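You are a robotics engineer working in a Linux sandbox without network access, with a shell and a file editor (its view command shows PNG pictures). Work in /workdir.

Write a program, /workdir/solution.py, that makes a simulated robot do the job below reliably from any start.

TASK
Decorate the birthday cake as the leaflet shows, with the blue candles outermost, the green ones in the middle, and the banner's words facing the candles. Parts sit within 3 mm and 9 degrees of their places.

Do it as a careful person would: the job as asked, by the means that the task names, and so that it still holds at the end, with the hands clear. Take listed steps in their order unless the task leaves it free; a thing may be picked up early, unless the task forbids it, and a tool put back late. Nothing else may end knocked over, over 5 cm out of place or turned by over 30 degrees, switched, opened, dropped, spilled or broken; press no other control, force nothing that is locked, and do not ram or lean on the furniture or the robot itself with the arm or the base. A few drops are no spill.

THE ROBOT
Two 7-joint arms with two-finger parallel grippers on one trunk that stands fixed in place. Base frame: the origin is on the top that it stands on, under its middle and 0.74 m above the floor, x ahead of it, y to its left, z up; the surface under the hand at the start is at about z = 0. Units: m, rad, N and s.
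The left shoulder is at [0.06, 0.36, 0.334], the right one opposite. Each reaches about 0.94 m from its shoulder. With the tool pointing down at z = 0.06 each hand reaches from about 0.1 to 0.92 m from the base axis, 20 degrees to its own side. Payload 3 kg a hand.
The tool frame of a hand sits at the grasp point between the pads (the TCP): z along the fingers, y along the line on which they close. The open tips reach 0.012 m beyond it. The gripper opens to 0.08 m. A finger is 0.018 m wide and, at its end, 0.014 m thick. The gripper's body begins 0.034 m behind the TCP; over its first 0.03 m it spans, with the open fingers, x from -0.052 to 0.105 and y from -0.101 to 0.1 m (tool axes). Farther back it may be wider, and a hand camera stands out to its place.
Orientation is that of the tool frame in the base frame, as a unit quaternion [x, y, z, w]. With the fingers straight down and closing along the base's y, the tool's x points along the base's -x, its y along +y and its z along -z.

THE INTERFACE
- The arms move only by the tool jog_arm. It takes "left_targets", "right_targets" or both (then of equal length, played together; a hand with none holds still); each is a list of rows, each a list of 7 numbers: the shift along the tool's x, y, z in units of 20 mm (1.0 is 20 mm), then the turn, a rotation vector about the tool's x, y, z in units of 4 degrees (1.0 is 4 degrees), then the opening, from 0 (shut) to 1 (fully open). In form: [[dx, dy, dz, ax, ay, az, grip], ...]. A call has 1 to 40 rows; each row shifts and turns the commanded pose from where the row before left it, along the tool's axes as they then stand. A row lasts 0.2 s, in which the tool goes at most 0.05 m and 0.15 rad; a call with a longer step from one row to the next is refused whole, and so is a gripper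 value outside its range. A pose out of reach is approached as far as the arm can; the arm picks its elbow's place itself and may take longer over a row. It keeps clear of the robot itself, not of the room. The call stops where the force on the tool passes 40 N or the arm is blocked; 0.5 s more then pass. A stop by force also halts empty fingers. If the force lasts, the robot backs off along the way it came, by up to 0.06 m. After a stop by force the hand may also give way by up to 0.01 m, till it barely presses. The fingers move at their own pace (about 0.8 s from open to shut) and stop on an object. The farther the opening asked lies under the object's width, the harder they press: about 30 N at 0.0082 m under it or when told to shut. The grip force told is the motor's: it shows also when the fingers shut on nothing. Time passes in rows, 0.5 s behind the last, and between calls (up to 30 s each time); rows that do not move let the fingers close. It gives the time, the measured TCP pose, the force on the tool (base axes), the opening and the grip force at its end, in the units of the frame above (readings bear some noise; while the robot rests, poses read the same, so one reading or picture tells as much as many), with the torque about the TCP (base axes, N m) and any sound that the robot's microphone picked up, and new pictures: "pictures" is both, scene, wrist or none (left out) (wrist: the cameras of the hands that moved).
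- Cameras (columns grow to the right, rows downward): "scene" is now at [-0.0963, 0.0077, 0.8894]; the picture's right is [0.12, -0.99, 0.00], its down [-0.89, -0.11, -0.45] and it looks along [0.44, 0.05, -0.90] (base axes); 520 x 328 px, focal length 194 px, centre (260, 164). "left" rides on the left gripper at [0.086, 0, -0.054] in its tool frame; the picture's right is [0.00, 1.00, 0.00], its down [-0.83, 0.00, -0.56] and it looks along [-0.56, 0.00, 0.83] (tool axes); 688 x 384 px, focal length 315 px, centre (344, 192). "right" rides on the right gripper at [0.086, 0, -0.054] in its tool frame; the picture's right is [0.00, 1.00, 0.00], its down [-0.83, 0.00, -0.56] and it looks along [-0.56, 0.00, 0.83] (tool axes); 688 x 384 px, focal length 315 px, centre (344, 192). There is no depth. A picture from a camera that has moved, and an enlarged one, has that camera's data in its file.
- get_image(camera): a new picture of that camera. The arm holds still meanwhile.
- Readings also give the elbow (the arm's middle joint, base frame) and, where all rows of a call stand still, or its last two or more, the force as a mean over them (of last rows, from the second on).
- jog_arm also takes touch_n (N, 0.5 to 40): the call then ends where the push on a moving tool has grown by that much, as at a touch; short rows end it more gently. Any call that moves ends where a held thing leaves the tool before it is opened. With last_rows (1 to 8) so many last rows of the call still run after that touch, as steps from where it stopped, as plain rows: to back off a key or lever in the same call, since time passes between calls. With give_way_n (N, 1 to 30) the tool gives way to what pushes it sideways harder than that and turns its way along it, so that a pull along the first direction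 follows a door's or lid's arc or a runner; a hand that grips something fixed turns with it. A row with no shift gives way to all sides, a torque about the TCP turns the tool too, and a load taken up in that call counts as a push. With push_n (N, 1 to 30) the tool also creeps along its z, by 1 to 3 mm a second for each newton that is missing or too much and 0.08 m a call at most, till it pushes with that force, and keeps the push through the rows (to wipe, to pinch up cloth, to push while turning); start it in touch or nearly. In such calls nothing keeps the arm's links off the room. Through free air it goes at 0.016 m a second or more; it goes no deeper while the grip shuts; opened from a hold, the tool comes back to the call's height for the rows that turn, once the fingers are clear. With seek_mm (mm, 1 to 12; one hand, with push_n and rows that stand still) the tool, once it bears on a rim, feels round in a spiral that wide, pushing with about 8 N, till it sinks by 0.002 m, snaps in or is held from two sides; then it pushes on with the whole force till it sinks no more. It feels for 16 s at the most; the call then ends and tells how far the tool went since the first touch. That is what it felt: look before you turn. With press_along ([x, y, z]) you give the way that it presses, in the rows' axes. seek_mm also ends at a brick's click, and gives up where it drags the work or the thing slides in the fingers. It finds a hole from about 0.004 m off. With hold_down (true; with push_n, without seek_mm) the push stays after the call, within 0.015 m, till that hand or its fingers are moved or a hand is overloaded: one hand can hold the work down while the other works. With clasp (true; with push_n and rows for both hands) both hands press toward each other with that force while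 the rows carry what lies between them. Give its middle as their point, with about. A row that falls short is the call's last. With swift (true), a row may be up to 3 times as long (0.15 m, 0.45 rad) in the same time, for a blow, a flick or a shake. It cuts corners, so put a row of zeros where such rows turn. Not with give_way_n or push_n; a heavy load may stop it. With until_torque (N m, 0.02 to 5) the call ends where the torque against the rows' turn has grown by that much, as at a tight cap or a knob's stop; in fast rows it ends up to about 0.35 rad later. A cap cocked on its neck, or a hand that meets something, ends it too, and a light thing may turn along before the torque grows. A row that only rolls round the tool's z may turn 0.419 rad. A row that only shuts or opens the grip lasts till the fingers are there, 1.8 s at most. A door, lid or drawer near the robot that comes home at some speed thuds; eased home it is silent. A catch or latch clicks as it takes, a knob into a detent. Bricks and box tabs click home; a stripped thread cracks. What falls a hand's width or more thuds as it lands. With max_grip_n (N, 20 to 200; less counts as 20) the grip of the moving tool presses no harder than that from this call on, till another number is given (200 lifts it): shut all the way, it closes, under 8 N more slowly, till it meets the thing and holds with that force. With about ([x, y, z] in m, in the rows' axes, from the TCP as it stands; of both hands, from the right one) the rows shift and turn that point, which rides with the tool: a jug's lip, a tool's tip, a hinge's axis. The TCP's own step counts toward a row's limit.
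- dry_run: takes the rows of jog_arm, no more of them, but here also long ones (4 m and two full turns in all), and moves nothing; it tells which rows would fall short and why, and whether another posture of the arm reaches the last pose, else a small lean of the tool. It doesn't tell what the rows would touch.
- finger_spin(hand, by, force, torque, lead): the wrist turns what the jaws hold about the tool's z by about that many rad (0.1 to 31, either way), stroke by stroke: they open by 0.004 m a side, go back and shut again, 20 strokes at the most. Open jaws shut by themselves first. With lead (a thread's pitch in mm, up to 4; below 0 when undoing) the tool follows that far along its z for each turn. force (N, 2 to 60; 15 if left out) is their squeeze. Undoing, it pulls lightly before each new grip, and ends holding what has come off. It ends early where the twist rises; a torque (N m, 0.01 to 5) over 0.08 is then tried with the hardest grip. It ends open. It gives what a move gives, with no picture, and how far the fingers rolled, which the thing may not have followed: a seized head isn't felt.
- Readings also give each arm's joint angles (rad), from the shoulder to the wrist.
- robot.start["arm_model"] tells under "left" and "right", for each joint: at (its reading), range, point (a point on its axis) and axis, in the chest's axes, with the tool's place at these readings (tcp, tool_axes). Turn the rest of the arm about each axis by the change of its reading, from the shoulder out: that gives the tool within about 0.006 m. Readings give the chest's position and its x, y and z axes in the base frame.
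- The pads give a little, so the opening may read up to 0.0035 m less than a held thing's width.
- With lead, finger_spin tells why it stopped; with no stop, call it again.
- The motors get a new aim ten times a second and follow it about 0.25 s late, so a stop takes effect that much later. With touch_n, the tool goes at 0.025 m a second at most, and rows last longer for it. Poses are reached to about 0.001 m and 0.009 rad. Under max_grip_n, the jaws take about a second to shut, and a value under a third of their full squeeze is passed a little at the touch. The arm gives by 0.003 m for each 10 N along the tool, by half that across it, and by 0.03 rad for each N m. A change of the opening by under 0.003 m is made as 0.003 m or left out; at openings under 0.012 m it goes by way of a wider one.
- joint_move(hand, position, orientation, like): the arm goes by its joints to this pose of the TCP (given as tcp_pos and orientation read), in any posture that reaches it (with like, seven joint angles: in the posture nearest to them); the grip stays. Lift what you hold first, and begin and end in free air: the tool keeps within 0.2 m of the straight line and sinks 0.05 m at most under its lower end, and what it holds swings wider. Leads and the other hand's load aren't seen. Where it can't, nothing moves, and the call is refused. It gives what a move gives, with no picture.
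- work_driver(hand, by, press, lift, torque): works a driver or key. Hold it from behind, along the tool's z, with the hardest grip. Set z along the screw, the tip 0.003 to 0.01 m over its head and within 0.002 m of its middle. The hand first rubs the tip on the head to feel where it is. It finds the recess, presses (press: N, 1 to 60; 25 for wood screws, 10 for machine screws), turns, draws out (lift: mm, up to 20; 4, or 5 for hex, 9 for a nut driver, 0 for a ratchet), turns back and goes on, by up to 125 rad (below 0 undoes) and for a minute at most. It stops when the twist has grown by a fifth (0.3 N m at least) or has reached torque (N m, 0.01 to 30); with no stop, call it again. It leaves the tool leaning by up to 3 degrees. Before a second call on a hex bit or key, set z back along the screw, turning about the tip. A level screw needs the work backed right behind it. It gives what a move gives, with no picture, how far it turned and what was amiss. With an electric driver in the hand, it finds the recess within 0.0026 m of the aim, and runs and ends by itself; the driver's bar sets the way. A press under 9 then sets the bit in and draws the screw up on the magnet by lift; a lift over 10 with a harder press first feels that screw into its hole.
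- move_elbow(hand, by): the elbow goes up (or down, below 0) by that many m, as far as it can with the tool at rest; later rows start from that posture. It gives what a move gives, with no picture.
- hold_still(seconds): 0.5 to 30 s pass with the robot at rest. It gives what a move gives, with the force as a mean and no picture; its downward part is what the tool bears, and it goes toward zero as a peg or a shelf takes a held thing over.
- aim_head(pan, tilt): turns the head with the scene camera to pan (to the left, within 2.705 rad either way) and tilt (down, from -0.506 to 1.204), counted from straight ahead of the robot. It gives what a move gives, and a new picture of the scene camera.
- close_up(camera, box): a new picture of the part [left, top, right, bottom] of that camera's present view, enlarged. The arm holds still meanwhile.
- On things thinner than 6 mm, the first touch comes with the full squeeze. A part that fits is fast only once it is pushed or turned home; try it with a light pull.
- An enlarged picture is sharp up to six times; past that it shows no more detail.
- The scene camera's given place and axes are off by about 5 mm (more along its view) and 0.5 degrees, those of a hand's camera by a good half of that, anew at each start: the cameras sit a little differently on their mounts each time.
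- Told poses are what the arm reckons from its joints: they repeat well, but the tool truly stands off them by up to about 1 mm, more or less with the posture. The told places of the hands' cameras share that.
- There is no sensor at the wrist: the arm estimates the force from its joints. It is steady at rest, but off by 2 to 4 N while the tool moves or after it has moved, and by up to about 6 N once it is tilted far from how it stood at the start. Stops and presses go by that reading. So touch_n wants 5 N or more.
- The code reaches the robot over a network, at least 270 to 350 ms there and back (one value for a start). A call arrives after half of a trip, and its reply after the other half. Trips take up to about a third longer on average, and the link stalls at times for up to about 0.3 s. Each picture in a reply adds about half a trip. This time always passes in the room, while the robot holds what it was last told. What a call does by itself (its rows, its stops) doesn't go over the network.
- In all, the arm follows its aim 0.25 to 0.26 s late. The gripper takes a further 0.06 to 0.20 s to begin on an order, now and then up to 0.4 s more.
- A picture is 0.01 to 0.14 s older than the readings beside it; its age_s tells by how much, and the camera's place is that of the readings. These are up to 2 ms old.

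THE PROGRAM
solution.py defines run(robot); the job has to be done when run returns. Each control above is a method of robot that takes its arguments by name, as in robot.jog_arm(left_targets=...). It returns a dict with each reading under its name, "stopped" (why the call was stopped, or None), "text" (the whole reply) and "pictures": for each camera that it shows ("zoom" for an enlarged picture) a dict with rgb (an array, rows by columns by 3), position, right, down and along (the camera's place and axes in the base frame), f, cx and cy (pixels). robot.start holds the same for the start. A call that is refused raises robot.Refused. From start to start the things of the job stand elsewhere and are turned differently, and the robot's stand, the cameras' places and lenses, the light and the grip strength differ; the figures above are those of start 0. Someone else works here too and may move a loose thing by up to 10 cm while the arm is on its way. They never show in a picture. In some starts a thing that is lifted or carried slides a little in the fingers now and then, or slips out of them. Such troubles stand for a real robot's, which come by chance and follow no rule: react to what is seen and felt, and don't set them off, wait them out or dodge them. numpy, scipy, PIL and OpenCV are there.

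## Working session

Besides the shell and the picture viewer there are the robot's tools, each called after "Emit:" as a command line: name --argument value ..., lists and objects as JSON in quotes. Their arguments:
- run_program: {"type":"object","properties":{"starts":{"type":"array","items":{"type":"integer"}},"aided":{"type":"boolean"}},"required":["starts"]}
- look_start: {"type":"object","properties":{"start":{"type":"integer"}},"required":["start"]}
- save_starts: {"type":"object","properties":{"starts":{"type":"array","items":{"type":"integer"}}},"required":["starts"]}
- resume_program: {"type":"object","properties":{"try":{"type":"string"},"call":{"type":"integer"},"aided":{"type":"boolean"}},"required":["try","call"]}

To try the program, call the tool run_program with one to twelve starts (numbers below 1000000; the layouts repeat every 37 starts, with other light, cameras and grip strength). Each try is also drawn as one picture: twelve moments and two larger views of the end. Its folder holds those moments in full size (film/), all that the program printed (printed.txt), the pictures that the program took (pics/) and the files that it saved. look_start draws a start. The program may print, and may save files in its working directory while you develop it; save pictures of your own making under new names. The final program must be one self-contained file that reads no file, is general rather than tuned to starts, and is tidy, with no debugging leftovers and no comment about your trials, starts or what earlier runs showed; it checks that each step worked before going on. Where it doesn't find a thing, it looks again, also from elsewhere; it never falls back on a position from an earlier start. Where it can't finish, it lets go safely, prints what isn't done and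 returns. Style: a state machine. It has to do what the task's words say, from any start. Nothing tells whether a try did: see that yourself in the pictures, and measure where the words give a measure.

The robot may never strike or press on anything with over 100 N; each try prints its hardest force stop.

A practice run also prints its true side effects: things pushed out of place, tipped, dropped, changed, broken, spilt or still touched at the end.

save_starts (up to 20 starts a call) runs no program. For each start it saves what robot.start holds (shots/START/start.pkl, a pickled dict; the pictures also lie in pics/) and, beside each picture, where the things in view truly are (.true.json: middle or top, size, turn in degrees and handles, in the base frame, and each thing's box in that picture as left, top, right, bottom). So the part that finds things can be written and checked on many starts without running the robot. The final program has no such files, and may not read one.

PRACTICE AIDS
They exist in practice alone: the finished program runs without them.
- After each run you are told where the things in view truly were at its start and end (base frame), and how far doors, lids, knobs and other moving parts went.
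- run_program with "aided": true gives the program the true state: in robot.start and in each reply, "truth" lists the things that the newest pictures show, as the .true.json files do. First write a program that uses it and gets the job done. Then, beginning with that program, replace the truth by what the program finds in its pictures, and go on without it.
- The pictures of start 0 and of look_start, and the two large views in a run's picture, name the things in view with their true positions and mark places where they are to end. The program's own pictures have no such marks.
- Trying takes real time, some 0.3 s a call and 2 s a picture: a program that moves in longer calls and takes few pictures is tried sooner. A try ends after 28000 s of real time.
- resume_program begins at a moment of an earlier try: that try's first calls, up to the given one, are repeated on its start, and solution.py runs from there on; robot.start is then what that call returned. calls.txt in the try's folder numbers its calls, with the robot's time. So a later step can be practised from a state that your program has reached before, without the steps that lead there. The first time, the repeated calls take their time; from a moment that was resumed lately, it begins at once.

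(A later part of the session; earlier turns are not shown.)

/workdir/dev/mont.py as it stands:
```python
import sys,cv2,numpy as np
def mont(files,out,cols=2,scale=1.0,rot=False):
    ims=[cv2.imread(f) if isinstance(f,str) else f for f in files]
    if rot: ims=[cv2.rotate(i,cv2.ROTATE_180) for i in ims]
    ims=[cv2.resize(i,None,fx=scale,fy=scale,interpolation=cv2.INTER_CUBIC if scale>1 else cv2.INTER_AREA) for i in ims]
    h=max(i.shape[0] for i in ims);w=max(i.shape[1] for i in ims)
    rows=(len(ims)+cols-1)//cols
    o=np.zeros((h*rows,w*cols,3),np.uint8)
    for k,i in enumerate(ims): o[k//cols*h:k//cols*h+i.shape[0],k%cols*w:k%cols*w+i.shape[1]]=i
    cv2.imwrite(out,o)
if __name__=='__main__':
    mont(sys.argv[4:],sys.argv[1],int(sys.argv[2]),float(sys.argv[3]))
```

```bash
cd /workdir; cat dev/dry.py; cat dev/hooks.py; cat dev/mk.sh
```

```text
# kinematic dry run of the whole job on made-up layouts: dry.py seed [seed ...]
exec(open('/workdir/dev/lib.py').read())
import traceback
TABLES=pickle.load(open('/workdir/dev/tables.pkl','rb'))
def make(seed,touch=0):
    rng=np.random.default_rng(seed); s=seed%100; var=seed//100; D=TABLES[s]
    t=Table(np.random.default_rng(0)); t.cake=Thing(CAKE_SHAPE,Pose(*D['cake'])@Pose(R=turn(UP,np.array(var*np.pi/2))))
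    t.stand=Thing(STAND_SHAPE,Pose(*D['stand'])); t.boards=[Thing(RACK_SHAPE if r else BOARD_SHAPE,Pose(*p)) for r,p in D['boards']]
    t.leaflets=[Thing(LEAFLET_SHAPE,Pose(*p)) for p in D['leaflets']]; t.back_wall,t.right_wall=D['walls']
    t.clutter=[Thing(Shape(block((-c[0]/MM,-c[1]/MM,0),c/MM)),Pose(*p)) for c,p in D['clutter']]
    cols=list(rng.permutation(list(CANDLE_SPOTS.values())))
    t.parts=[Part(k.shape,t.stand.pose@Pose(MM*np.array(at)),k,k.colour or cols.pop(),t.stand) for k,at in STOCK]
    L=list(D['loose'])
    while sum(r for r,_ in L)<3: L.append((True,(np.array([.2,.0,.04]),turn(EY,np.array(2.5)))))
    while len(L)<9: L.append((False,(np.array([.2,.08,.001]),turn(EY,np.array(68*DEG)))))
    for r,p in L:
        k=ROSE if r else HOLDER; pose=Pose(*p); c=pose.at(*k.shape.middle)
        for _ in range(30 if var else 0):
            R=turn(UP,rng.uniform(0,7))@pose.R; new=Pose(c-R@k.shape.middle+rng.normal(size=3)*(.012,.012,0),R); sp=t.space()
            if replace(sp,low=sp.low-UP).distance(new.to_world(k.shape.balls[:,:3])).min()>0 and pose.to_world(k.shape.corners)[:,2].min()<.003: pose=new; break
        t.parts.append(Part(k.shape,pose,k,k.colour))
    return s,t
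class Fake:
    class Refused(Exception): pass
    start=pickle.load(open('/workdir/shots/0/start.pkl','rb'))
lean=lambda h: round(np.arctan2(h.tool.z[0],-h.tool.z[2])/DEG) if abs(h.tool.y[1])>.99 else round(angle_between(h.tool.z,-UP)/DEG)+.1
NOTES=[]; J=[None]
def note(*a): NOTES.append(' '.join(map(str,a))); VERB and _p('   ',*a)
_p=print; VERB=os.environ.get('V'); LASTP=['']
def print(*a): LASTP[0]=str(a[0])
def f_jog(s,hand,*targets,speed=.2,opening=None,**o):
    j=J[0]
    if opening is not None:
        s.grip[hand]=opening; s.opening[hand]=round(opening if opening>0 else (s.load.hold.width if s.holds_part(hand) else j._w)-.0007,4)
    for t in targets:
        line=s.aim[hand].toward(t,np.linspace(0,1,6)); q=joints_for(hand,line,twist_of(hand,s.q[hand]))
        if not (joint_room(q)>0).all(): note('jog out of range',j._state,joint_room(q).min().round(2)); q=np.where(np.isnan(q),s.q[hand],q)
        sp=s.fixed_space([j.part] if j.part else [])
        if j._state not in('hand_over','prepare'): sp=s.space_beside(OTHER[hand],space=sp)
        c=sp.clearance(hand,q,s.opening[hand]).min()
        if c<-.001 and j._state!='prepare': note('jog clearance',j._state,j.part.kind.name,round(c/MM,1))
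        s.q[hand]=q[-1]; s.aim[hand]=s.tool[hand]=t
Body.jog=f_jog
def f_move(s,hand,q,splits=3): s.q[hand]=q; s.aim[hand]=s.tool[hand]=tool_pose(hand,q); J[0]._moves+=1
Body.joint_move=f_move
def f_pic(s,hand,box=None):
    v=View(s.camera(hand),FOCAL_LENGTH,PICTURE_SIZE/2)
    if box is not None:
        k=688/(box[2]-box[0]); v=View(v.pose,v.f*k,(v.centre-box[:2])*k)
    return v
Body.picture=f_pic
Table.has_moved=lambda *a:False; Table.refit_board=lambda *a:None
def f_fit(shape,pose,freedom,views,rng,count=0):
    seen=[shape.outline(pose,v).lengths.sum() for v in views]; who=sys._getframe(1).f_code.co_name; j=J[0]
    if who=='register' and min(seen)<6 or who=='check' and max(seen)<40 or who=='measure_part' and min(seen)<40 or who=='measure_held' and len(views)>1 and min(seen)<12: note('poor view',who,j._state,j.part.kind.name,np.round(seen),j.reach.hand,round(j.reach.hold.width/MM),lean(j.reach.hold),j.seat.spot)
    if who=='measure_held' and j._fresh:
        j._fresh=False; pose=freedom.apply(pose,rng.normal(size=6)*.5)
    return Fit(pose,np.array([.9*(x>3) for x in seen]),np.array(seen),np.zeros((len(views),2)),0.)
fit_pose=f_fit; colour_share=lambda part,colour,view: float(part.colour==colour)
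_grip=Job.grip
def f_grip(s,hand,tool,hold,*a): s._w=hold.width; s._fresh=True; _grip(s,hand,tool,hold,*a)
Job.grip=f_grip; Job.survey=lambda s:s.carry if s.crew.load else s.choose; Job.survey.__name__='survey'
Table.grounded=lambda s,shape,pose,view:pose
def f_search(s):
    s.table.parts.append(s.part); s.part.pose=Table.grounded(s.table,0,s.part.pose,0); return s.choose
def f_gather(s,hand,view):
    if s._state=='rake':
        p=s._forgot; tip=s.crew.carried().pose.p; d=(tip-p.middle)*(1,1,0); p.pose=p.pose.shifted(.4*d); p.is_stuck=None; s.table.parts.append(p); note('raked',p.kind.name,(p.middle/MM).round()); return
    p=s.part; p.is_stuck=None; p.pose=p.pose.shifted((s.table.ground(p.middle[None])[0]+.0002-p.corners[:,2].min())*UP); p.failures=0; s.table.parts.append(p); note('dragged',p.kind.name,0)
Job.gather=f_gather; _forget=Job.forget
def f_forget(s,p): s._forgot=p; _forget(s,p)
Job.forget=f_forget
f_search.__name__='search'; Job.search=f_search
def skip(n):
    def ed(j):
        t=j.table
        for seat in t.seats[:n]:
            p=t.spare_parts(seat.kind,seat.colour)[0]; p.pose=t.seat_pose(seat,t.marks(seat)); p.base=t.cake; seat.part=p
    return ed
Table.fit_loose=lambda s,*a:[]
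def dry(seed,stop=None,touch=.12,edit=None,upto=20):
    s,t=make(seed,touch); j=J[0]=Job(Fake()); j.table=j.crew.table=t; j._moves=0; j._fresh=False; j._state='prepare'; j.prepare()
    j.hunt=Search(t,t.boards[0].pose.p); NOTES.clear(); state=j.choose; T={}; n={}; tr=[]; t00=time.process_time()
    if edit: edit(j)
    while state:
        j._state=name=state.__name__; t0=time.process_time()
        VERB and _p(name,j.seat,(j.reach.hand,round(j.reach.hold.width/MM),round(angle_between(j.reach.hold.tool.z,-UP)/DEG),round(j.reach.cost,1)) if name in('approach','align') else '')
        nxt=j.step(state); T[name]=T.get(name,0)+time.process_time()-t0; n[name]=n.get(name,0)+1
        if nxt==j.recover:
            tr.append(f'{j.seat.kind.name[:8]}{j.seat.spot}:{name}:{LASTP[0]}'); VERB and _p('!!',LASTP[0])
            if stop and stop in LASTP[0]: return j
        state=nxt
        if len(tr)>8 or upto<20 and j.table.seats[upto-1].part: break
    from collections import Counter
    _p(f'seed {seed} lay {s} yaw {t.cake.pose.yaw/DEG:.0f} done {sum(x.part is not None for x in t.seats)} cpu {time.process_time()-t00:.0f} passes {n.get("hand_over",0)} moves {j._moves}',{k:round(v) for k,v in T.items() if v>8})
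    for k,c in Counter(tr).items(): _p('    T',c,k)
    for k,c in list(Counter(x.split('[')[0] if 'poor' in x else ' '.join(x.split()[:-1]) for x in NOTES).items()): _p('    N',c,k,[x for x in NOTES if x.startswith(k)][0][len(k):])
    return j
if __name__=='__main__':
    for a in sys.argv[1:]:
        a,lo,hi=(a.split(':')+['0','20'])[:3] if a.count(':')!=1 else a.split(':')+['20']
        dry(int(a),edit=skip(int(lo)),upto=int(hi))


# ======================= DEV HOOKS
import pickle,time,os,sys,traceback,io
np.set_printoptions(suppress=True,linewidth=170,precision=1)
LOG=open('log.txt','w',buffering=1); _print=print; T0=time.time()
LAST=['']
def print(*a):
    LOG.write(' '.join(map(str,a))+'\n')
    if not str(a[0]).startswith('!!'): LAST[0]=str(a[0])
class Spy:
    def __init__(s,robot): s.r=robot; s.start=robot.start; s.Refused=robot.Refused; s.truth=robot.start.get('truth',[]); s.calls=DEV.get('call',0); s.time=0; s.pics=0
    def __getattr__(s,name):
        f=getattr(s.r,name)
        def call(**k):
            try: r=f(**k)
            except s.Refused as e:
                print('    REFUSED',name,e,np.round(k.get('like',[]),3).tolist(),'from',{h:q.round(3).tolist() for h,q in JOB[0].crew.q.items()}); raise
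            s.calls+=1; s.truth=r.get('truth',s.truth); s.time=r.get('time',s.time); s.pics+=len(r.get('pictures') or {})
            for t in r.get('truth',[]):
                if t['name'] in ('birthday cake','cake','candle stand','rose stand') or 'cake' in t['name'] or 'stand' in t['name']:
                    c=np.array(t['centre']); o=s.__dict__.setdefault('big',{}).setdefault(t['name'],(c,t['yaw']))
                    if norm(c-o[0])>.0015: print(f"    MOVED [{s.calls}] {t['name']} {o[0]/MM} {o[1]} -> {c/MM} {t['yaw']}"); s.big[t['name']]=(c,t['yaw'])
            if name=='jog_arm':
                h='left' if 'left_targets' in k else 'right'; rows=np.array(k[h+'_targets'])
                print(f"    [{s.calls}] jog {h} n={len(rows)} d={rows[:,:3].sum(0)*20} g={rows[-1,6]*80:.1f} open={r[h+'_opening']*1e3:.1f} F={np.array(r[h+'_contact_force'])}",r['stopped'] or '')
            elif name=='joint_move':
                h=k['hand']; print(f"    [{s.calls}] move {h} {np.array(k['position'])*1e3} dq={np.abs(np.array(r[h+'_joint angles'])-k['like']).max():.2f} open={r[h+'_opening']*1e3:.1f}",r['stopped'] or '')
            snd=[l for l in r.get('text','').split('\n') if 'sound' in l.lower() or 'heard' in l.lower()]
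            if snd and 'none' not in snd[0].lower(): print('    SOUND',snd)
            return r
        return call
JOB=[0]; NFIT=[0]; QUIET=[0]
def _overlay(shape,fit,views,tag):
    ims=[]
    for v,sh in zip(views,fit.shifts):
        im=np.clip(v.rgb[:,:,::-1]*(130/max(v.rgb.mean(),60)),0,255).astype(np.uint8).copy()
        o=shape.outline(fit.pose,v)
        for u,w in v.project(fit.pose.to_world(o.points))+sh: cv2.circle(im,(int(u*8),int(w*8)),9,(0,255,0),-1,cv2.LINE_AA,3)
        ims.append(cv2.resize(im,(688,384)))
    NFIT[0]+=1; os.makedirs('fits',exist_ok=True)
    im=np.hstack(ims[:3]); cv2.putText(im,f'{NFIT[0]} {tag} {np.round(fit.support,2).tolist()}',(4,18),0,.6,(0,255,255),2)
    cv2.imwrite(f'fits/{NFIT[0]:03d}.jpg',im,[1,70])
    return NFIT[0]
def _name(shape): return next((k.name for k in (ROSE,HOLDER,POST,CANDLE,STAR,BANNER) if k.shape is shape),'board' if shape in (STAND_SHAPE,BOARD_SHAPE) else 'pads' if shape is OPEN_PADS else 'hole')
def _report(shape,pose,fit,views,tag):
    n=_overlay(shape,fit,views,tag)
    d=(fit.pose.at(*shape.middle)-pose.at(*shape.middle))/MM
    print(f"  fit#{n} {tag} {_name(shape)} q={fit.quality:.2f} sup={np.round(fit.support,2).tolist()} seen={np.round(fit.seen).astype(int).tolist()} strain={fit.strain:.1f} d={d} rot={fit.pose.gap_to(pose)[1]/DEG:.1f} at={fit.pose.at(*shape.middle)/MM} tilt={angle_between(fit.pose.z,UP)/DEG:.1f}")
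_fit=fit_pose
def fit_pose(shape,pose,freedom,views,rng,count=1200):
    fit=_fit(shape,pose,freedom,views,rng,count)
    if not QUIET[0]: _report(shape,pose,fit,views,sys._getframe(1).f_code.co_name)
    return fit
_best=best_fits
def best_fits(shape,*a,**k):
    QUIET[0]+=1; fits=_best(shape,*a,**k); QUIET[0]-=1
    _report(shape,fits[0].pose,fits[0],a[1],sys._getframe(1).f_code.co_name)
    print('      alt',[(round(f.evidence),round(angle_between(f.pose.z,UP)/DEG)) for f in fits[:8]])
    return fits
class _P(pickle.Pickler):
    def persistent_id(s,o): return s.names.get(id(o))
def _consts(): return {k:v for k,v in globals().items() if isinstance(v,(Kind,Shape)) and k.isupper()}
def _save(job,path):
    with open(path,'wb') as f:
        p=_P(f); p.names={id(v):k for k,v in _consts().items()}; p.names[id(job.crew.robot)]='robot'
        p.names.update({id(v):'class '+k for k,v in globals().items() if isinstance(v,type) and v.__module__==__name__})
        p.dump(job)
def _load(path,robot):
    u=type('U',(pickle.Unpickler,),dict(persistent_load=lambda s,k: robot if k=='robot' else globals()[k.split()[-1]]))(open(path,'rb'))
    return u.load()
View.__getstate__=lambda s:{k:v for k,v in s.__dict__.items() if k not in('tensor','edge_distance','logs','colour_numbers')}
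def run(robot):
    robot=Spy(robot); troubles=[]
    if DEV.get('state'):
        job=_load(DEV['state'],robot); job.crew.read(robot.start); state=getattr(job,DEV.get('enter','choose'))
    else: job=Job(robot); state=job.prepare
    JOB[0]=job
    if 'setup' in DEV: DEV['setup'](job)
    try:
        while state:
            name=state.__name__; t=time.process_time()
            if name in DEV.get('save',('choose',)):
                os.makedirs('states',exist_ok=True); _save(job,f'states/{robot.calls:04d}_{name}.pkl')
            print(f"== {name} call={robot.calls} t={robot.time:.0f} real={time.time()-T0:.0f} cpu={time.process_time():.0f} pics={robot.pics} seat={job.seat}")
            if name=='approach' or name=='align':
                r=job.reach; print(f"  reach {r.hand} w={r.hold.width/MM:.0f} lean={angle_between(r.hold.tool.z,-UP)/DEG:.0f} cost={r.cost:.1f} at={r.tool.p/MM} z={r.tool.z.round(2).tolist()}")
            if name in DEV.get('before',{}): DEV['before'][name](job)
            state=job.step(state)
            if state==job.recover or name=='start_over':
                print('!! TROUBLE'); troubles.append(f'{robot.calls}:{LAST[0]}')
                if len(troubles)>=DEV.get('troubles',99): break
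            if name=='check' and job.seat.part:
                c=job.seat.part.middle; near=[t for t in robot.truth if norm(np.array(t['centre'])-c)<.02]
                print('  truth',[(t['name'],(np.array(t['centre'])/MM).round().tolist(),t['tilt'],t['yaw']) for t in near],'mine',c/MM)
            if sum(s.part is not None for s in job.table.seats)>=DEV.get('parts',99): break
    except Exception:
        print(traceback.format_exc()); _print(traceback.format_exc()[-700:])
    _print('done',sum(s.part is not None for s in job.table.seats),f't={robot.time:.0f} real={time.time()-T0:.0f} cpu={time.process_time():.0f}',troubles)
#!/bin/bash
# usage: mk.sh 'dict(parts=2)'
cd /workdir; { cat src/*.py; echo; echo "DEV=${1:-dict()}"; cat dev/hooks.py; } > solution.py; python -m py_compile solution.py
```

```bash
cd /workdir; cat dev/lib.py; time python dev/dry.py 1:3:4; echo rc $?
```

```text
import glob,os
_src=''.join(open(f).read() for f in sorted(glob.glob('/workdir/src/*.py')))
open('/workdir/dev/_all.py','w').write(_src)
exec(compile(_src,'/workdir/dev/_all.py','exec'))
import pickle,json,time
np.set_printoptions(suppress=True,linewidth=170,precision=4)
import sys; sys.path.insert(0,'/workdir/dev')
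from mont import mont
def recs(run,tag=None):
    out=[]
    for f in sorted(glob.glob(run+'/rec*.pkl')):
        d=pickle.load(open(f,'rb')); d['file']=f
        if tag is None or d['tag']==tag or (tag.endswith('*') and d['tag'].startswith(tag[:-1])): out.append(d)
    return out
def rview(d,err=None):
    p=d['picture']; return View(told_pose(p)@(err or Pose()),p['f'],np.array([p['cx'],p['cy']])-.5,p['rgb'])
def bgr(rgb,g=1.0): return np.clip(rgb[:,:,::-1]*g,0,255).astype(np.uint8).copy()
def pview(run,name):
    d=pickle.load(open(f'{run}/{name}.pkl','rb')); p=list(d['pictures'].values())[0]
    return View(told_pose(p),p['f'],np.array([p['cx'],p['cy']])-.5,p['rgb']),{t['name']:t for t in d['truth']}
def draw(im,view,shape,pose,shift=0,col=(0,255,0)):
    o=shape.outline(pose,view)
    for u,v in view.project(pose.to_world(o.points))+shift: cv2.circle(im,(int(u*8),int(v*8)),8,col,-1,cv2.LINE_AA,3)
    return im
def edge_image(view):
    return view.edge_distance.min(0)==0
def told_pose(picture):
    axes = np.stack([picture["right"], picture["down"], picture["along"]], -1)
    return Pose(picture["position"], Rotation.from_matrix(axes).as_matrix())


def survey(s):
    out=pickle.load(open(f'/workdir/runs/007_start{s}/survey.pkl','rb')); T={}
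    for d in out:
        d['view']=View(Pose(d['p'],d['R']),d['f'],d['c'],d['rgb']); d['tviews']=[View(Pose(d['p'],d['R']),*t) for t in d['tiles']]
        for t in d['truth']: T[(t['name'],tuple(t['centre']))]=t
    return out,list(T.values())
SURVEYED=[0, 3, 4, 6, 8, 9, 11, 13, 16, 17, 18, 19]
rc 137bash:  4490 Killed                     python dev/dry.py 1:3:4

real	0m27.138s
user	0m18.674s
sys	0m8.491s
```

```bash
cd /workdir; cat src/j_job.py
```

```text
# ---------------------------------------------------------------- the state machine

OVERHEAD = np.array([[0, 1, 0], [1, 0, 0], [0, 0, -1.0]])  # a camera that looks straight down
GOOD_FIT = 0.5
SURE_FIT = 0.62
MOST_SURVEYS = 5
MOST_FAILURES = 10
MOST_STROKES = 24


class Job:
    """Each state does one step, checks it, and returns the next state."""

    def __init__(self, robot):
        self.rng = np.random.default_rng(0)
        self.table = Table(self.rng)
        self.crew = Crew(robot, self.table, self.rng)
        self.seat = self.part = self.reach = self.onward = self.marks = self.drop = self.hunt = None
        self.choice = []  # the parts that would do for the seat
        self.ignored = []  # the parts that the fingers may touch
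        self.offsets = {}  # of the cameras, as found on the marks of the present seat
        self.calibrated = set()
        self.surveys = self.plans = self.strokes = 0

    def work(self):
        state = self.prepare
        while state:
            state = self.step(state)

    def step(self, state):
        try:
            return state()
        except Lost as loss:
            print(loss)
            self.forget(loss.part)
        except Trouble as trouble:
            print(trouble)
        return self.recover

    def forget(self, part):
        """The part has to be found anew."""
        self.table.parts.remove(part)
        self.hunt = Search(self.table, part.middle)

    # ------------------------------------------------------------ looking round

    def prepare(self):
        for hand in HANDS:
            self.crew.jog(hand, self.crew.aim[hand].shifted(max(0.44 - self.crew.aim[hand].p[2], 0) * UP))
        return self.survey

    def overhead_view(self, hand, y):
        crew, count = self.crew, 200
        spots = (0.33, y, 0.57) + self.rng.normal(size=(count, 3)) * 0.012 * min(self.surveys, 4)
        spin = self.rng.normal(size=(count, 3)) * DEG * (2, 3, 3) - 4 * DEG * EY
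        tools = Pose(spots, rotation(spin) @ OVERHEAD) @ CAMERA_MOUNT.inverse()
        found = postures(crew.fixed_space(), hand, [tools], crew.opening[hand], 0.0, crew.q[hand], least=0.02, most=1)
        if not found:
            raise Trouble("there is no view from above")
        crew.travel(hand, found[0].q)
        if hand not in self.calibrated and not crew.holds_part(hand):
            crew.jog(hand, opening=FULL_OPENING)
            if calibrate_camera(crew, hand, self.rng):
                self.calibrated.add(hand)
        view = crew.shoot(hand)
        view.cast = crew.cast[hand] = np.median(view.chroma, axis=(0, 1))
        view.screens = []
        return view

    def survey(self):
        """Finds the cake, the stands, the leaflets and the loose parts."""
        table, crew = self.table, self.crew
        self.surveys += 1
        views = [self.overhead_view("right", -0.4), self.overhead_view("left", 0.0)]
        centre = table.find_cake(views)
        if centre is None:
            raise Trouble("the cake is not to be seen")
        top = crew.shoot("left" if centre[1] > -0.2 else "right", centre + CAKE_TOP * UP + 0.09 * heading(circle(12)))
        top.screens, top.doubt = [], 0.5 * MM
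        if not table.fit_cake(centre, [top]):
            raise Trouble("the holes in the cake are not to be made out")
        views.append(self.overhead_view("left", 0.36))
        table.find_boards(views)
        table.find_leaflets(views)
        if not (table.stand and table.leaflets):
            raise Trouble("the candle stand or the leaflet is not to be seen")
        if not self.hunt:
            table.find_walls(views)
            table.find_clutter(views)
            table.read_candle_colours(crew.shoot("right", table.stand.corners, 0.02).without(*table.parts))
            self.hunt = Search(table, min([*table.boards, table.cake], key=lambda t: t.shape is not BOARD_SHAPE).pose.p)
        self.gather("left", views[-1])
        return self.carry if crew.load else self.choose

    def gather(self, hand, view):
        """Takes a closer look at whatever might be a missing part, and notes those that are."""
        table = self.table
        for kind, colour in table.missing():
            for spot in sorted(table.stray_spots(view, colour), key=lambda spot: norm(spot - self.hunt.middle))[:10]:
                if (kind, colour) not in table.missing():
                    break
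                close = self.crew.shoot(hand, [spot], 0.012 + 1.2 * kind.shape.radius)
                fit = table.fit_loose(kind, spot, [close])[0]
                part = Part(kind.shape, fit.pose, kind, colour, views=[close])
                is_new = all(norm(part.middle - known.middle) > 0.009 for known in table.parts)
                if is_new and fit.quality > SURE_FIT and colour_share(part, colour, close) > 0.25:
                    table.parts.append(part)
        view.screens = table.screens()
        self.hunt.note(view)

    def search(self):
        """Looks for missing parts at places that no view has shown yet."""
        crew, points = self.crew, self.hunt.next_points()
        if points is None:
            self.hunt = Search(self.table, self.hunt.middle)
            raise Trouble("a part is not to be found")
        hand = crew.look_at(points, crew.eyes_round(points.mean(0), (0.3, 0.5), (50, 90)))
        self.gather(hand, crew.shoot(hand))
        return self.carry if crew.load else self.choose

    # ------------------------------------------------------------ fetching a part

    def choose(self):
        """Takes the next seat in the leaflet's order."""
        table = self.table
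        open_seats = [seat for seat in table.seats if not seat.part and seat.failures < MOST_FAILURES
                      and all(under.part for under in seat.on)]
        if not open_seats:
            return self.finish
        self.seat, self.plans = open_seats[0], 0
        spare = table.spare_parts(self.seat.kind, self.seat.colour)
        if not spare or (table.missing() and self.hunt.looks < 3):
            return self.search
        self.choice = [part for part in spare if table.is_on_cake(part)] or spare
        sticks = [part for kind in STICKS for part in table.parts if part.kind is kind and part.base is table.stand]
        if all(part.is_stuck for part in self.choice) and sticks and self.strokes < MOST_STROKES:
            self.strokes += 1
            self.choice = [min(sticks, key=lambda part: part.failures)]
            self.seat = table.home_of(self.choice[0])
        self.onward = onward_costs(table, self.crew.fixed_space(self.choice), self.seat)
        return self.plan

    def best_reach(self, part, ignored, onward=None):
        """The best way for either hand to take the part, or None. Without onward costs a pinch will do."""
        space, holds, found = self.crew.fixed_space(ignored), part.kind.holds, []
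        costs = [hold.cost + self.rng.uniform(0, 0.7) * part.failures for hold in holds]
        for hand, near in self.crew.q.items():
            if onward:
                found += reaches(space, hand, part.pose @ part.kind.spins, holds, costs + onward[hand], near, 1)
            else:
                found += pinches(space, hand, part, near, self.rng)
        return min(found, key=lambda reach: reach.cost, default=None)

    def plan(self):
        """Chooses the part, the hand and the hold. If no part offers a firm hold, one is to be dragged."""
        self.plans += 1
        choice = sorted(self.choice, key=lambda part: (part.failures, part is not self.part))
        loose = [part for part in choice if not part.base]
        ways = [(part, [part], self.onward) for part in choice if part.base or part.failures % 4 < 3]
        ways += [(part, [part, *nudged], None) for nudged in ([], self.table.loose_parts) for part in loose]
        for self.part, self.ignored, onward in ways if self.plans < 6 else ():
            self.reach = self.best_reach(self.part, self.ignored, onward)
            if self.reach:
                return self.approach
        for part in loose:
            part.is_stuck = True
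        raise Trouble(f"no hand gets at the {self.seat.kind.name}")

    def approach(self):
        """Comes to the part in two steps, measuring it anew before each."""
        part, reach, crew, table = self.part, self.reach, self.crew, self.table
        hand, relative = reach.hand, part.pose.inverse() @ reach.tool
        crew.travel(hand, reach.q)
        crew.jog(hand, opening=reach.hold.opening)
        wide = crew.shoot(hand)
        for thing in (table.cake, table.stand, *table.boards):
            if norm(thing.pose.p - part.pose.p) < 0.19 and thing.shape is not RACK_SHAPE:
                if table.has_moved(thing, wide):
                    return self.start_over
                if thing is not table.cake:
                    table.refit_board(thing, [wide])
        views = []
        for station in (1, 2):
            views.append(crew.shoot(hand, part.corners))
            self.measure_part(views)
            if part.colour != self.seat.colour:
                return self.choose
            tool = part.pose @ relative
            distance, angle = tool.gap_to(reach.tool)
            gap = sweep_clearance(crew.fixed_space(self.ignored), stations_of(join([tool]))[1:3], reach.hold.opening)[0]
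            if distance > 0.012 or angle > 15 * DEG or gap < -0.5 * MM:
                part.views += views[-1:]
                return self.plan
            if station == 1:
                crew.steer(hand, stations_of(tool)[1])
        self.grip(hand, tool, reach.hold)
        width = reach.hold.width if reach.hold.firm else crew.opening[hand]
        crew.load = Load(hand, part, Hold(part.pose.inverse() @ crew.tool[hand], width, 0.0))
        if not reach.hold.firm:
            return self.drag
        axis = part.pose.z if part.base else UP
        part.base, part.views = None, []
        crew.steer(hand, crew.tool[hand].shifted(0.025 * axis), crew.tool[hand].shifted(LIFT * UP), speed=0.06)
        return self.carry

    def measure_part(self, views):
        """Finds the part again, where it stands or lies."""
        part, kind = self.part, self.part.kind
        views = [view.without(part) for view in views]
        if part.base:
            spin = 25 * DEG if kind is STAR else None
            freedom = part_freedom(kind, part.pose, 2 * MM, 0.5 * MM, 1.5 * DEG, spin, part.pose.p)
        else:
            part.pose = self.table.grounded(part.shape, part.pose, (part.views + views)[-2:][0])
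            freedom = part_freedom(kind, part.pose, 2.5 * MM, 0.5 * MM, 5 * DEG)
        earlier = [view.without(part) for view in part.views[-2:]]
        fit = fit_pose(part.shape, part.pose, freedom, views + earlier, self.rng, 2000)
        if fit.support[0] < 0.7 and not part.base:
            spot = part.pose.at(*part.shape.centroid)
            fit = max([fit, *self.table.fit_loose(kind, spot, views + earlier)], key=lambda fit: fit.evidence)
        if fit.support[len(views) - 1] < 0.4:
            if part.base and part.failures < 3:
                raise Trouble(f"the {kind.name} is not to be made out")
            raise Lost(part, "is no longer there")
        part.pose = fit.pose
        if kind is CANDLE:
            part.colour = max(CANDLE_SPOTS.values(), key=lambda colour: colour_share(part, colour, views[0]))

    def grip(self, hand, tool, hold):
        """Goes in to the tool pose and shuts the fingers; backs out again if that fails."""
        crew, start = self.crew, self.crew.tool[hand]
        crew.steer(hand, tool, speed=0.025, touch_n=BUMP_FORCE)
        if norm(crew.tool[hand].p - tool.p) < 3 * MM:
            crew.jog(hand, opening=0, max_grip_n=GRIP_FORCE)
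            if max(hold.firm * hold.width - 5 * MM, MM) < crew.opening[hand] < hold.width + 3.5 * MM:
                return
        found = crew.opening[hand]
        crew.jog(hand, opening=max(hold.opening, found + 0.006))
        crew.steer(hand, start, speed=0.08)
        self.part.views = self.part.views[-1:]
        raise Trouble(f"the {hand} hand did not get hold of the {self.part.kind.name}")

    def drag(self):
        """Drags the nipped part to a place where there is room to take it."""
        crew, table, hand, count = self.crew, self.table, self.reach.hand, 1500
        tool, space, opening = crew.tool[hand], crew.fixed_space(self.ignored), self.reach.hold.opening
        shifts = self.rng.uniform(0.03, 0.18, (count, 1)) * heading(self.rng.uniform(-np.pi, np.pi, count))
        yaws, rises = self.rng.normal(size=count) * 0.4, self.rng.choice([3 * MM, 0.04, LIFT], (count, 1))
        path = [Pose(tool.p + share * shifts + rises * UP, turn(UP, share * yaws) @ tool.R)
                for share in (0, 0.15, 0.3, 0.5, 0.75, 1)]
        spots = self.part.middle + shifts
        spots[:, 2] = table.ground(spots)
        end = Pose((tool.p + shifts) + (spots[:, 2:] - table.ground(self.part.middle[None])) * UP, path[-1].R)
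        cost = cramping(crew.fixed_space([self.part]), spots) + 4 * norm(shifts) + 20 * rises[:, 0] + 60 * spots[:, 2]
        for tools in path[1:]:
            gap = replace(space, low=space.low - UP).distance((tools @ crew.load.hold.tool.inverse()).at(*self.part.shape.middle))
            cost += 100 * np.maximum(self.part.shape.radius - gap, 0)
        cost[(spots[:, 0] < 0.18) | (end.p[:, 2] > path[-1].p[:, 2])] = np.inf
        stations, space = [*path[1:], end, end.shifted(LIFT * UP)], crew.space_beside(OTHER[hand], space=space)
        for posture in postures(space, hand, stations, opening, cost, crew.q[hand], most=1):
            crew.steer(hand, *(tools[posture.index] for tools in (*path, end.shifted(MM * UP))), speed=0.025,
                       touch_n=BUMP_FORCE)
        self.seat.failures += 1
        return self.let_go(opening)

    def let_go(self, opening):
        """Leaves the held part on the table, and looks how it has come to lie."""
        crew = self.crew
        hand, part, crew.load = crew.load.hand, crew.carried(), None
        self.forget(part)
        crew.jog(hand, opening=opening)
        crew.steer(hand, crew.tool[hand].shifted(LIFT * UP), speed=0.08)
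        self.gather(hand, crew.shoot(hand))
        return self.choose

    def stuck_part(self):
        """A loose part that no fingers get at, or None."""
        others = [part for part in self.table.loose_parts if part is not self.part]
        for part in others:
            if part.is_stuck is None:
                part.is_stuck = not self.best_reach(part, others)
            if part.is_stuck:
                return part
        return None

    def rake(self):
        """Sweeps a part out of its corner with the stick that is in the hand."""
        crew, part, hand = self.crew, self.stuck_part(), self.crew.load.hand
        self.strokes += 1
        stroke = rake_stroke(self.table, crew.fixed_space([part]), hand, crew.load, part, self.rng)
        if not stroke:
            self.strokes += 3
            return self.hand_over
        stations, (above, *sweep, up, away) = stroke
        crew.travel(hand, stations)
        crew.steer(hand, above, speed=0.1)
        if crew.steer(hand, *sweep, speed=0.025, touch_n=BUMP_FORCE):
            up, away = crew.tool[hand].shifted(0.035 * UP), crew.tool[hand].shifted(LIFT * UP)
        crew.steer(hand, up, speed=0.1)
        self.forget(part)
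        self.gather(hand, crew.shoot(hand))
        crew.steer(hand, away, speed=0.1)
        return self.carry

    def measure_held(self, views):
        """Finds how the part sits in the fingers."""
        crew, part = self.crew, self.crew.carried()
        tool, views = crew.tool[crew.load.hand], [view.without(part) for view in views]
        wobble = (5 if part.kind is ROSE else 2) * DEG
        for slide in (1, 4):
            freedom = Freedom(tool.at(0, 0, PAD_MIDDLE), 1.5 * MM * tool.R.T * [[slide], [0.7], [slide]],
                              [wobble * tool.x, 4 * DEG * slide * tool.y, wobble * tool.z])
            fit = fit_pose(part.shape, part.pose, freedom, views, self.rng, 1200 * slide)
            if fit.quality > (SURE_FIT if slide == 1 else 0.4):
                crew.note_grasp(fit.pose)
                return
        crew.jog(crew.load.hand)
        raise Trouble(f"the {part.kind.name} is not to be made out in the fingers")

    def carry(self):
        """Decides whether this hand seats the part or passes it on, or first rakes with it."""
        crew, table, kind = self.crew, self.table, self.part.kind
        hand = crew.load.hand
        view = crew.shoot(hand, crew.carried().corners)
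        if self.part.shape.outline(self.part.pose, view.without(self.part)).lengths.sum() > 40:
            self.measure_held([view])
        if kind in STICKS and self.strokes < MOST_STROKES:
            if table.missing() and self.hunt.looks < 3:
                return self.search
            if self.stuck_part():
                return self.rake
        for self.drop in kind.drop + self.seat.sink * np.array([0, 0.1, 0.2]):
            found = seat_reaches(table, crew.fixed_space(), hand, self.seat, [crew.load.hold], self.drop, crew.q[hand])
            if found and found[0].cost < self.onward[OTHER[hand]].min() + PASS_COST + 1.5:
                self.reach = found[0]
                return self.align
        return self.hand_over

    def hand_over(self):
        """Passes the part to the other hand."""
        crew, part = self.crew, self.part
        giver, taker = crew.load.hand, OTHER[crew.load.hand]
        for give, take in pass_plans(crew.fixed_space(), giver, crew.load.hold, part, self.onward[taker], self.rng):
            crew.jog(taker, opening=take.hold.opening)
            crew.travel(giver, give.q)
            if crew.try_travel(taker, take.q[0]):
                break
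        else:
            raise Trouble(f"the {part.kind.name} cannot be passed on")
        relative = (give.tool @ give.hold.tool.inverse()).inverse() @ take.tool
        for station in (1, 2):
            views = [crew.shoot(hand, crew.carried().corners) for hand in (taker, giver)]
            views[0].doubt, views[1].doubt = 0.3 * MM, 1.2 * MM
            self.measure_held(views)
            tool = part.pose @ relative
            if hand_gaps(crew.tool[giver].inverse() @ join([tool]), take.hold.opening, give.hold.opening)[0] < 0:
                raise Trouble(f"the {part.kind.name} has slid in the fingers")
            if station == 1:
                crew.steer(taker, pass_stations(tool)[1], speed=0.1)
        self.grip(taker, tool, take.hold)
        crew.load = Load(taker, part, Hold(part.pose.inverse() @ crew.tool[taker], take.hold.width, 0.0))
        crew.jog(giver, opening=give.hold.opening)
        crew.steer(giver, crew.tool[giver].shifted(-STANDOFF * crew.tool[giver].z), speed=0.08)
        return self.carry

    # ------------------------------------------------------------ seating it

    def post_observer(self):
        """Brings the free hand's camera to where it sees the seat from another side than the working hand's."""
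        crew, reach, part = self.crew, self.reach, self.part
        hand, mouths = OTHER[reach.hand], mouths_of(self.marks)
        hover = reach.tool.shifted((self.seat.sink + HOVER - self.drop) * UP)
        points = np.concatenate([mouths + rise * UP for rise in (-0.005 if self.seat.on else 0.001, 0.006, 0.015)])
        screens = self.table.screens([part, *self.marks]) + crew.arm_screens(reach.hand, reach.q[2])[1:]
        screens.append(Thing(hand_shape(round(crew.opening[reach.hand], 3)), hover))
        eyes = crew.eyes_round(mouths.mean(0), (0.15, 0.42), (10, 35) if self.seat.on else (20, 45), 1500)
        sights = mouths.mean(0) - eyes
        cost = 5 * dot(unit(sights), unit(mouths.mean(0) - hover.at(*CAMERA_MOUNT.p))) ** 2 + 4 * norm(sights)
        space = crew.space_beside(reach.hand, reach.q[1:])
        for posture in crew.lookouts(hand, space, points, eyes, screens, cost, 6):
            if crew.try_travel(hand, posture.q[0]):
                return
        raise Trouble(f"the {hand} camera gets no view of the seat")

    def seat_views(self, points):
        views = [self.crew.shoot(hand, points) for hand in HANDS]
        for hand, view in zip(HANDS, views):
            if hand in self.offsets:
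                view.pose, view.doubt = view.pose.shifted(self.offsets[hand]), 0.3 * MM
        return views

    def register(self, views, known):
        """Finds the seat's marks, and shifts each view so that it shows them where they are taken to be."""
        for mark in self.marks:
            shift, tilt = (0.3 * MM, 0.4 * DEG) if known else (2.5 * MM, 1.5 * DEG)
            turns = [tilt * mark.pose.x, tilt * mark.pose.y] if self.seat.on else []
            freedom = Freedom(mouths_of([mark])[0], [shift * EX, shift * EY, 0.4 * shift * UP], turns)
            fit = fit_pose(mark.shape, mark.pose, freedom, [view.without(mark) for view in views], self.rng, 2500)
            if fit.quality < GOOD_FIT:
                raise Trouble(f"the seat of {self.seat} is not to be made out")
            mark.pose = fit.pose
            for hand, view, pixels, support in zip(HANDS, views, fit.shifts, fit.support):
                if support > GOOD_FIT:
                    offset = -view.pose.R[:, :2] @ pixels / view.scale_at(mark.middle)
                    view.pose, view.doubt = view.pose.shifted(offset), 0.08 * MM
                    self.offsets[hand] = self.offsets.get(hand, 0) + offset

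    def tool_for(self, height):
        """The tool pose at which the held part stands so high above its seat, lined up with it."""
        part, seat = self.crew.carried(), self.table.seat_pose(self.seat, self.marks)
        if part.kind.is_round:
            axes = swing(part.pose.z, seat.z) @ part.pose.R
        else:
            turned = seat @ part.kind.spins
            axes = turned.R[turned.gap_to(part.pose)[1].argmin()]
        return Pose(seat.p + height * seat.z, axes) @ self.crew.load.hold.tool

    def align(self):
        """Lines the part up just above its seat, till both cameras agree that it is."""
        crew, table, part, hand = self.crew, self.table, self.part, self.reach.hand
        self.marks, self.offsets = table.marks(self.seat), {}
        crew.travel(hand, self.reach.q[::-1])
        if table.has_moved(table.base_of(self.seat), crew.shoot(hand)):
            return self.start_over
        self.post_observer()
        if table.has_moved(table.base_of(self.seat), crew.shoot(OTHER[hand])):
            return self.start_over
        lower_end = part.shape.corners[part.shape.corners[:, 2] < 0.07]
        for attempt in range(5):
            mouths = mouths_of(self.marks)
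            below = mouths - (0.02 if self.seat.on else 0) * UP
            views = self.seat_views(np.concatenate([crew.carried().pose.to_world(lower_end), mouths, below]))
            self.register(views, attempt > 0)
            self.measure_held(views)
            tool = self.tool_for(self.seat.sink + HOVER)
            miss = (tool @ crew.load.hold.tool.inverse()).p - part.pose.p
            if norm(miss[:2]) < MM and abs(miss[2]) < 2 * MM and tool.gap_to(crew.tool[hand])[1] < 1.5 * DEG:
                return self.insert
            if crew.steer(hand, *([tool.shifted(0.015 * UP)] if attempt == 0 else []), tool, speed=0.08):
                break
        raise Trouble(f"the {part.kind.name} does not come to rest over its seat")

    def insert(self):
        """Lowers the part gently, and lets go just short of the end."""
        crew, kind, sink, hand = self.crew, self.part.kind, self.seat.sink, self.reach.hand
        for _ in range(3):
            tool = self.tool_for(sink + 2 * MM)
            if norm((tool.p - crew.tool[hand].p)[:2]) > 0.25 * MM:
                crew.steer(hand, tool, speed=0.02)
        above, inside, home = (self.tool_for(height) for height in (sink + 0.02, sink - 4 * MM, self.drop))
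        stopped = crew.steer(hand, inside, speed=0.005, touch_n=TOUCH_FORCE)
        stopped = stopped or crew.steer(hand, home, speed=0.012, touch_n=TOUCH_FORCE)
        short = crew.tool[hand].p[2] - home.p[2]
        if stopped and short > 0.45 * (sink - self.drop):
            crew.steer(hand, above, speed=0.04)
            raise Trouble(f"the {kind.name} does not go in")
        part, opening, crew.load = crew.carried(), crew.load.hold.opening, None
        part.pose, part.base = part.pose.shifted(-(short + self.drop) * UP), self.table.base_of(self.seat)
        crew.jog(hand, opening=opening)
        crew.steer(hand, stations_of(crew.tool[hand])[1], speed=0.08)
        return self.check

    def check(self):
        """Makes sure that the part stands in its seat."""
        part, seat = self.part, self.table.seat_pose(self.seat, self.marks)
        views = [view.without(part) for view in self.seat_views(part.corners[part.corners[:, 2] > part.base.corners[:, 2].max()])]
        mouth = mouths_of(self.marks).mean(0)
        freedom = part_freedom(part.kind, part.pose, 0.7 * MM, 3 * MM, 2.5 * DEG, 5 * DEG, mouth)
        fit = fit_pose(part.shape, part.pose, freedom, views, self.rng, 2500)
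        if fit.quality < 0.4:
            raise Lost(part, "has not stayed in its seat")
        part.pose = fit.pose
        if (fit.pose.p - seat.p) @ seat.z > 4 * MM or angle_between(fit.pose.z, UP) > 8 * DEG:
            raise Trouble(f"{self.seat} has not gone home")
        self.seat.part = part
        print(f"{self.seat} is in place")
        return self.choose

    # ------------------------------------------------------------ trouble, and the end

    def start_over(self):
        print("something has been moved")
        self.seat.failures += 1
        return self.survey if self.seat.failures < MOST_FAILURES else self.recover

    def recover(self):
        """Tries again, now and then with a fresh look at the table or a fresh grip."""
        if not self.seat:
            return self.survey if self.surveys < MOST_SURVEYS else self.finish
        self.seat.failures += 1
        if self.part:
            self.part.failures += 1
        if self.seat.failures > MOST_FAILURES + 2:
            return self.finish
        if self.crew.load and (self.seat.failures >= MOST_FAILURES or self.seat.failures % 4 == 0):
            return self.put_down
        if self.seat.failures % 4 == 3:
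            return self.survey
        return self.carry if self.crew.load else self.choose

    def put_down(self):
        """Lays the held part on a free place of the table."""
        crew, count = self.crew, 600
        hand, opening, space = crew.load.hand, crew.load.hold.opening, crew.fixed_space()
        balls = crew.load_balls(hand)
        spin = rotation(self.rng.normal(size=(count, 3)) * (0.4, 0.4, 2))
        tools = Pose(self.rng.uniform((0.2, -0.4, 0), (0.6, 0.4, 0), (count, 3)), spin @ TOOL_DOWN)
        lowest = tools.to_world(balls[:, :3])[..., 2].min(-1)
        tools = tools.shifted((3 * MM - lowest)[:, None] * UP)
        room = replace(space, low=space.low - UP).hand_clearance(tools, opening, balls)
        cost = np.where(room > 0.025, 30 * tools.p[:, 2] + cramping(space, tools.p * (1, 1, 0)), np.inf)
        found = postures(space, hand, [tools.shifted(LIFT * UP), tools], opening, cost, crew.q[hand], most=1)
        if not found:
            raise Trouble("there is no free place on the table")
        crew.travel(hand, found[0].q)
        crew.steer(hand, tools[found[0].index], speed=0.025, touch_n=BUMP_FORCE)
        return self.let_go(opening)

    def finish(self):
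        """Takes the hands clear and tells what is not done."""
        for seat in self.table.seats:
            if not seat.part:
                print(f"not done: {seat}")
        for hand in HANDS:
            try:
                self.crew.make_way(hand)
            except (Trouble, Lost) as trouble:
                print(trouble)


def run(robot):
    Job(robot).work()
```

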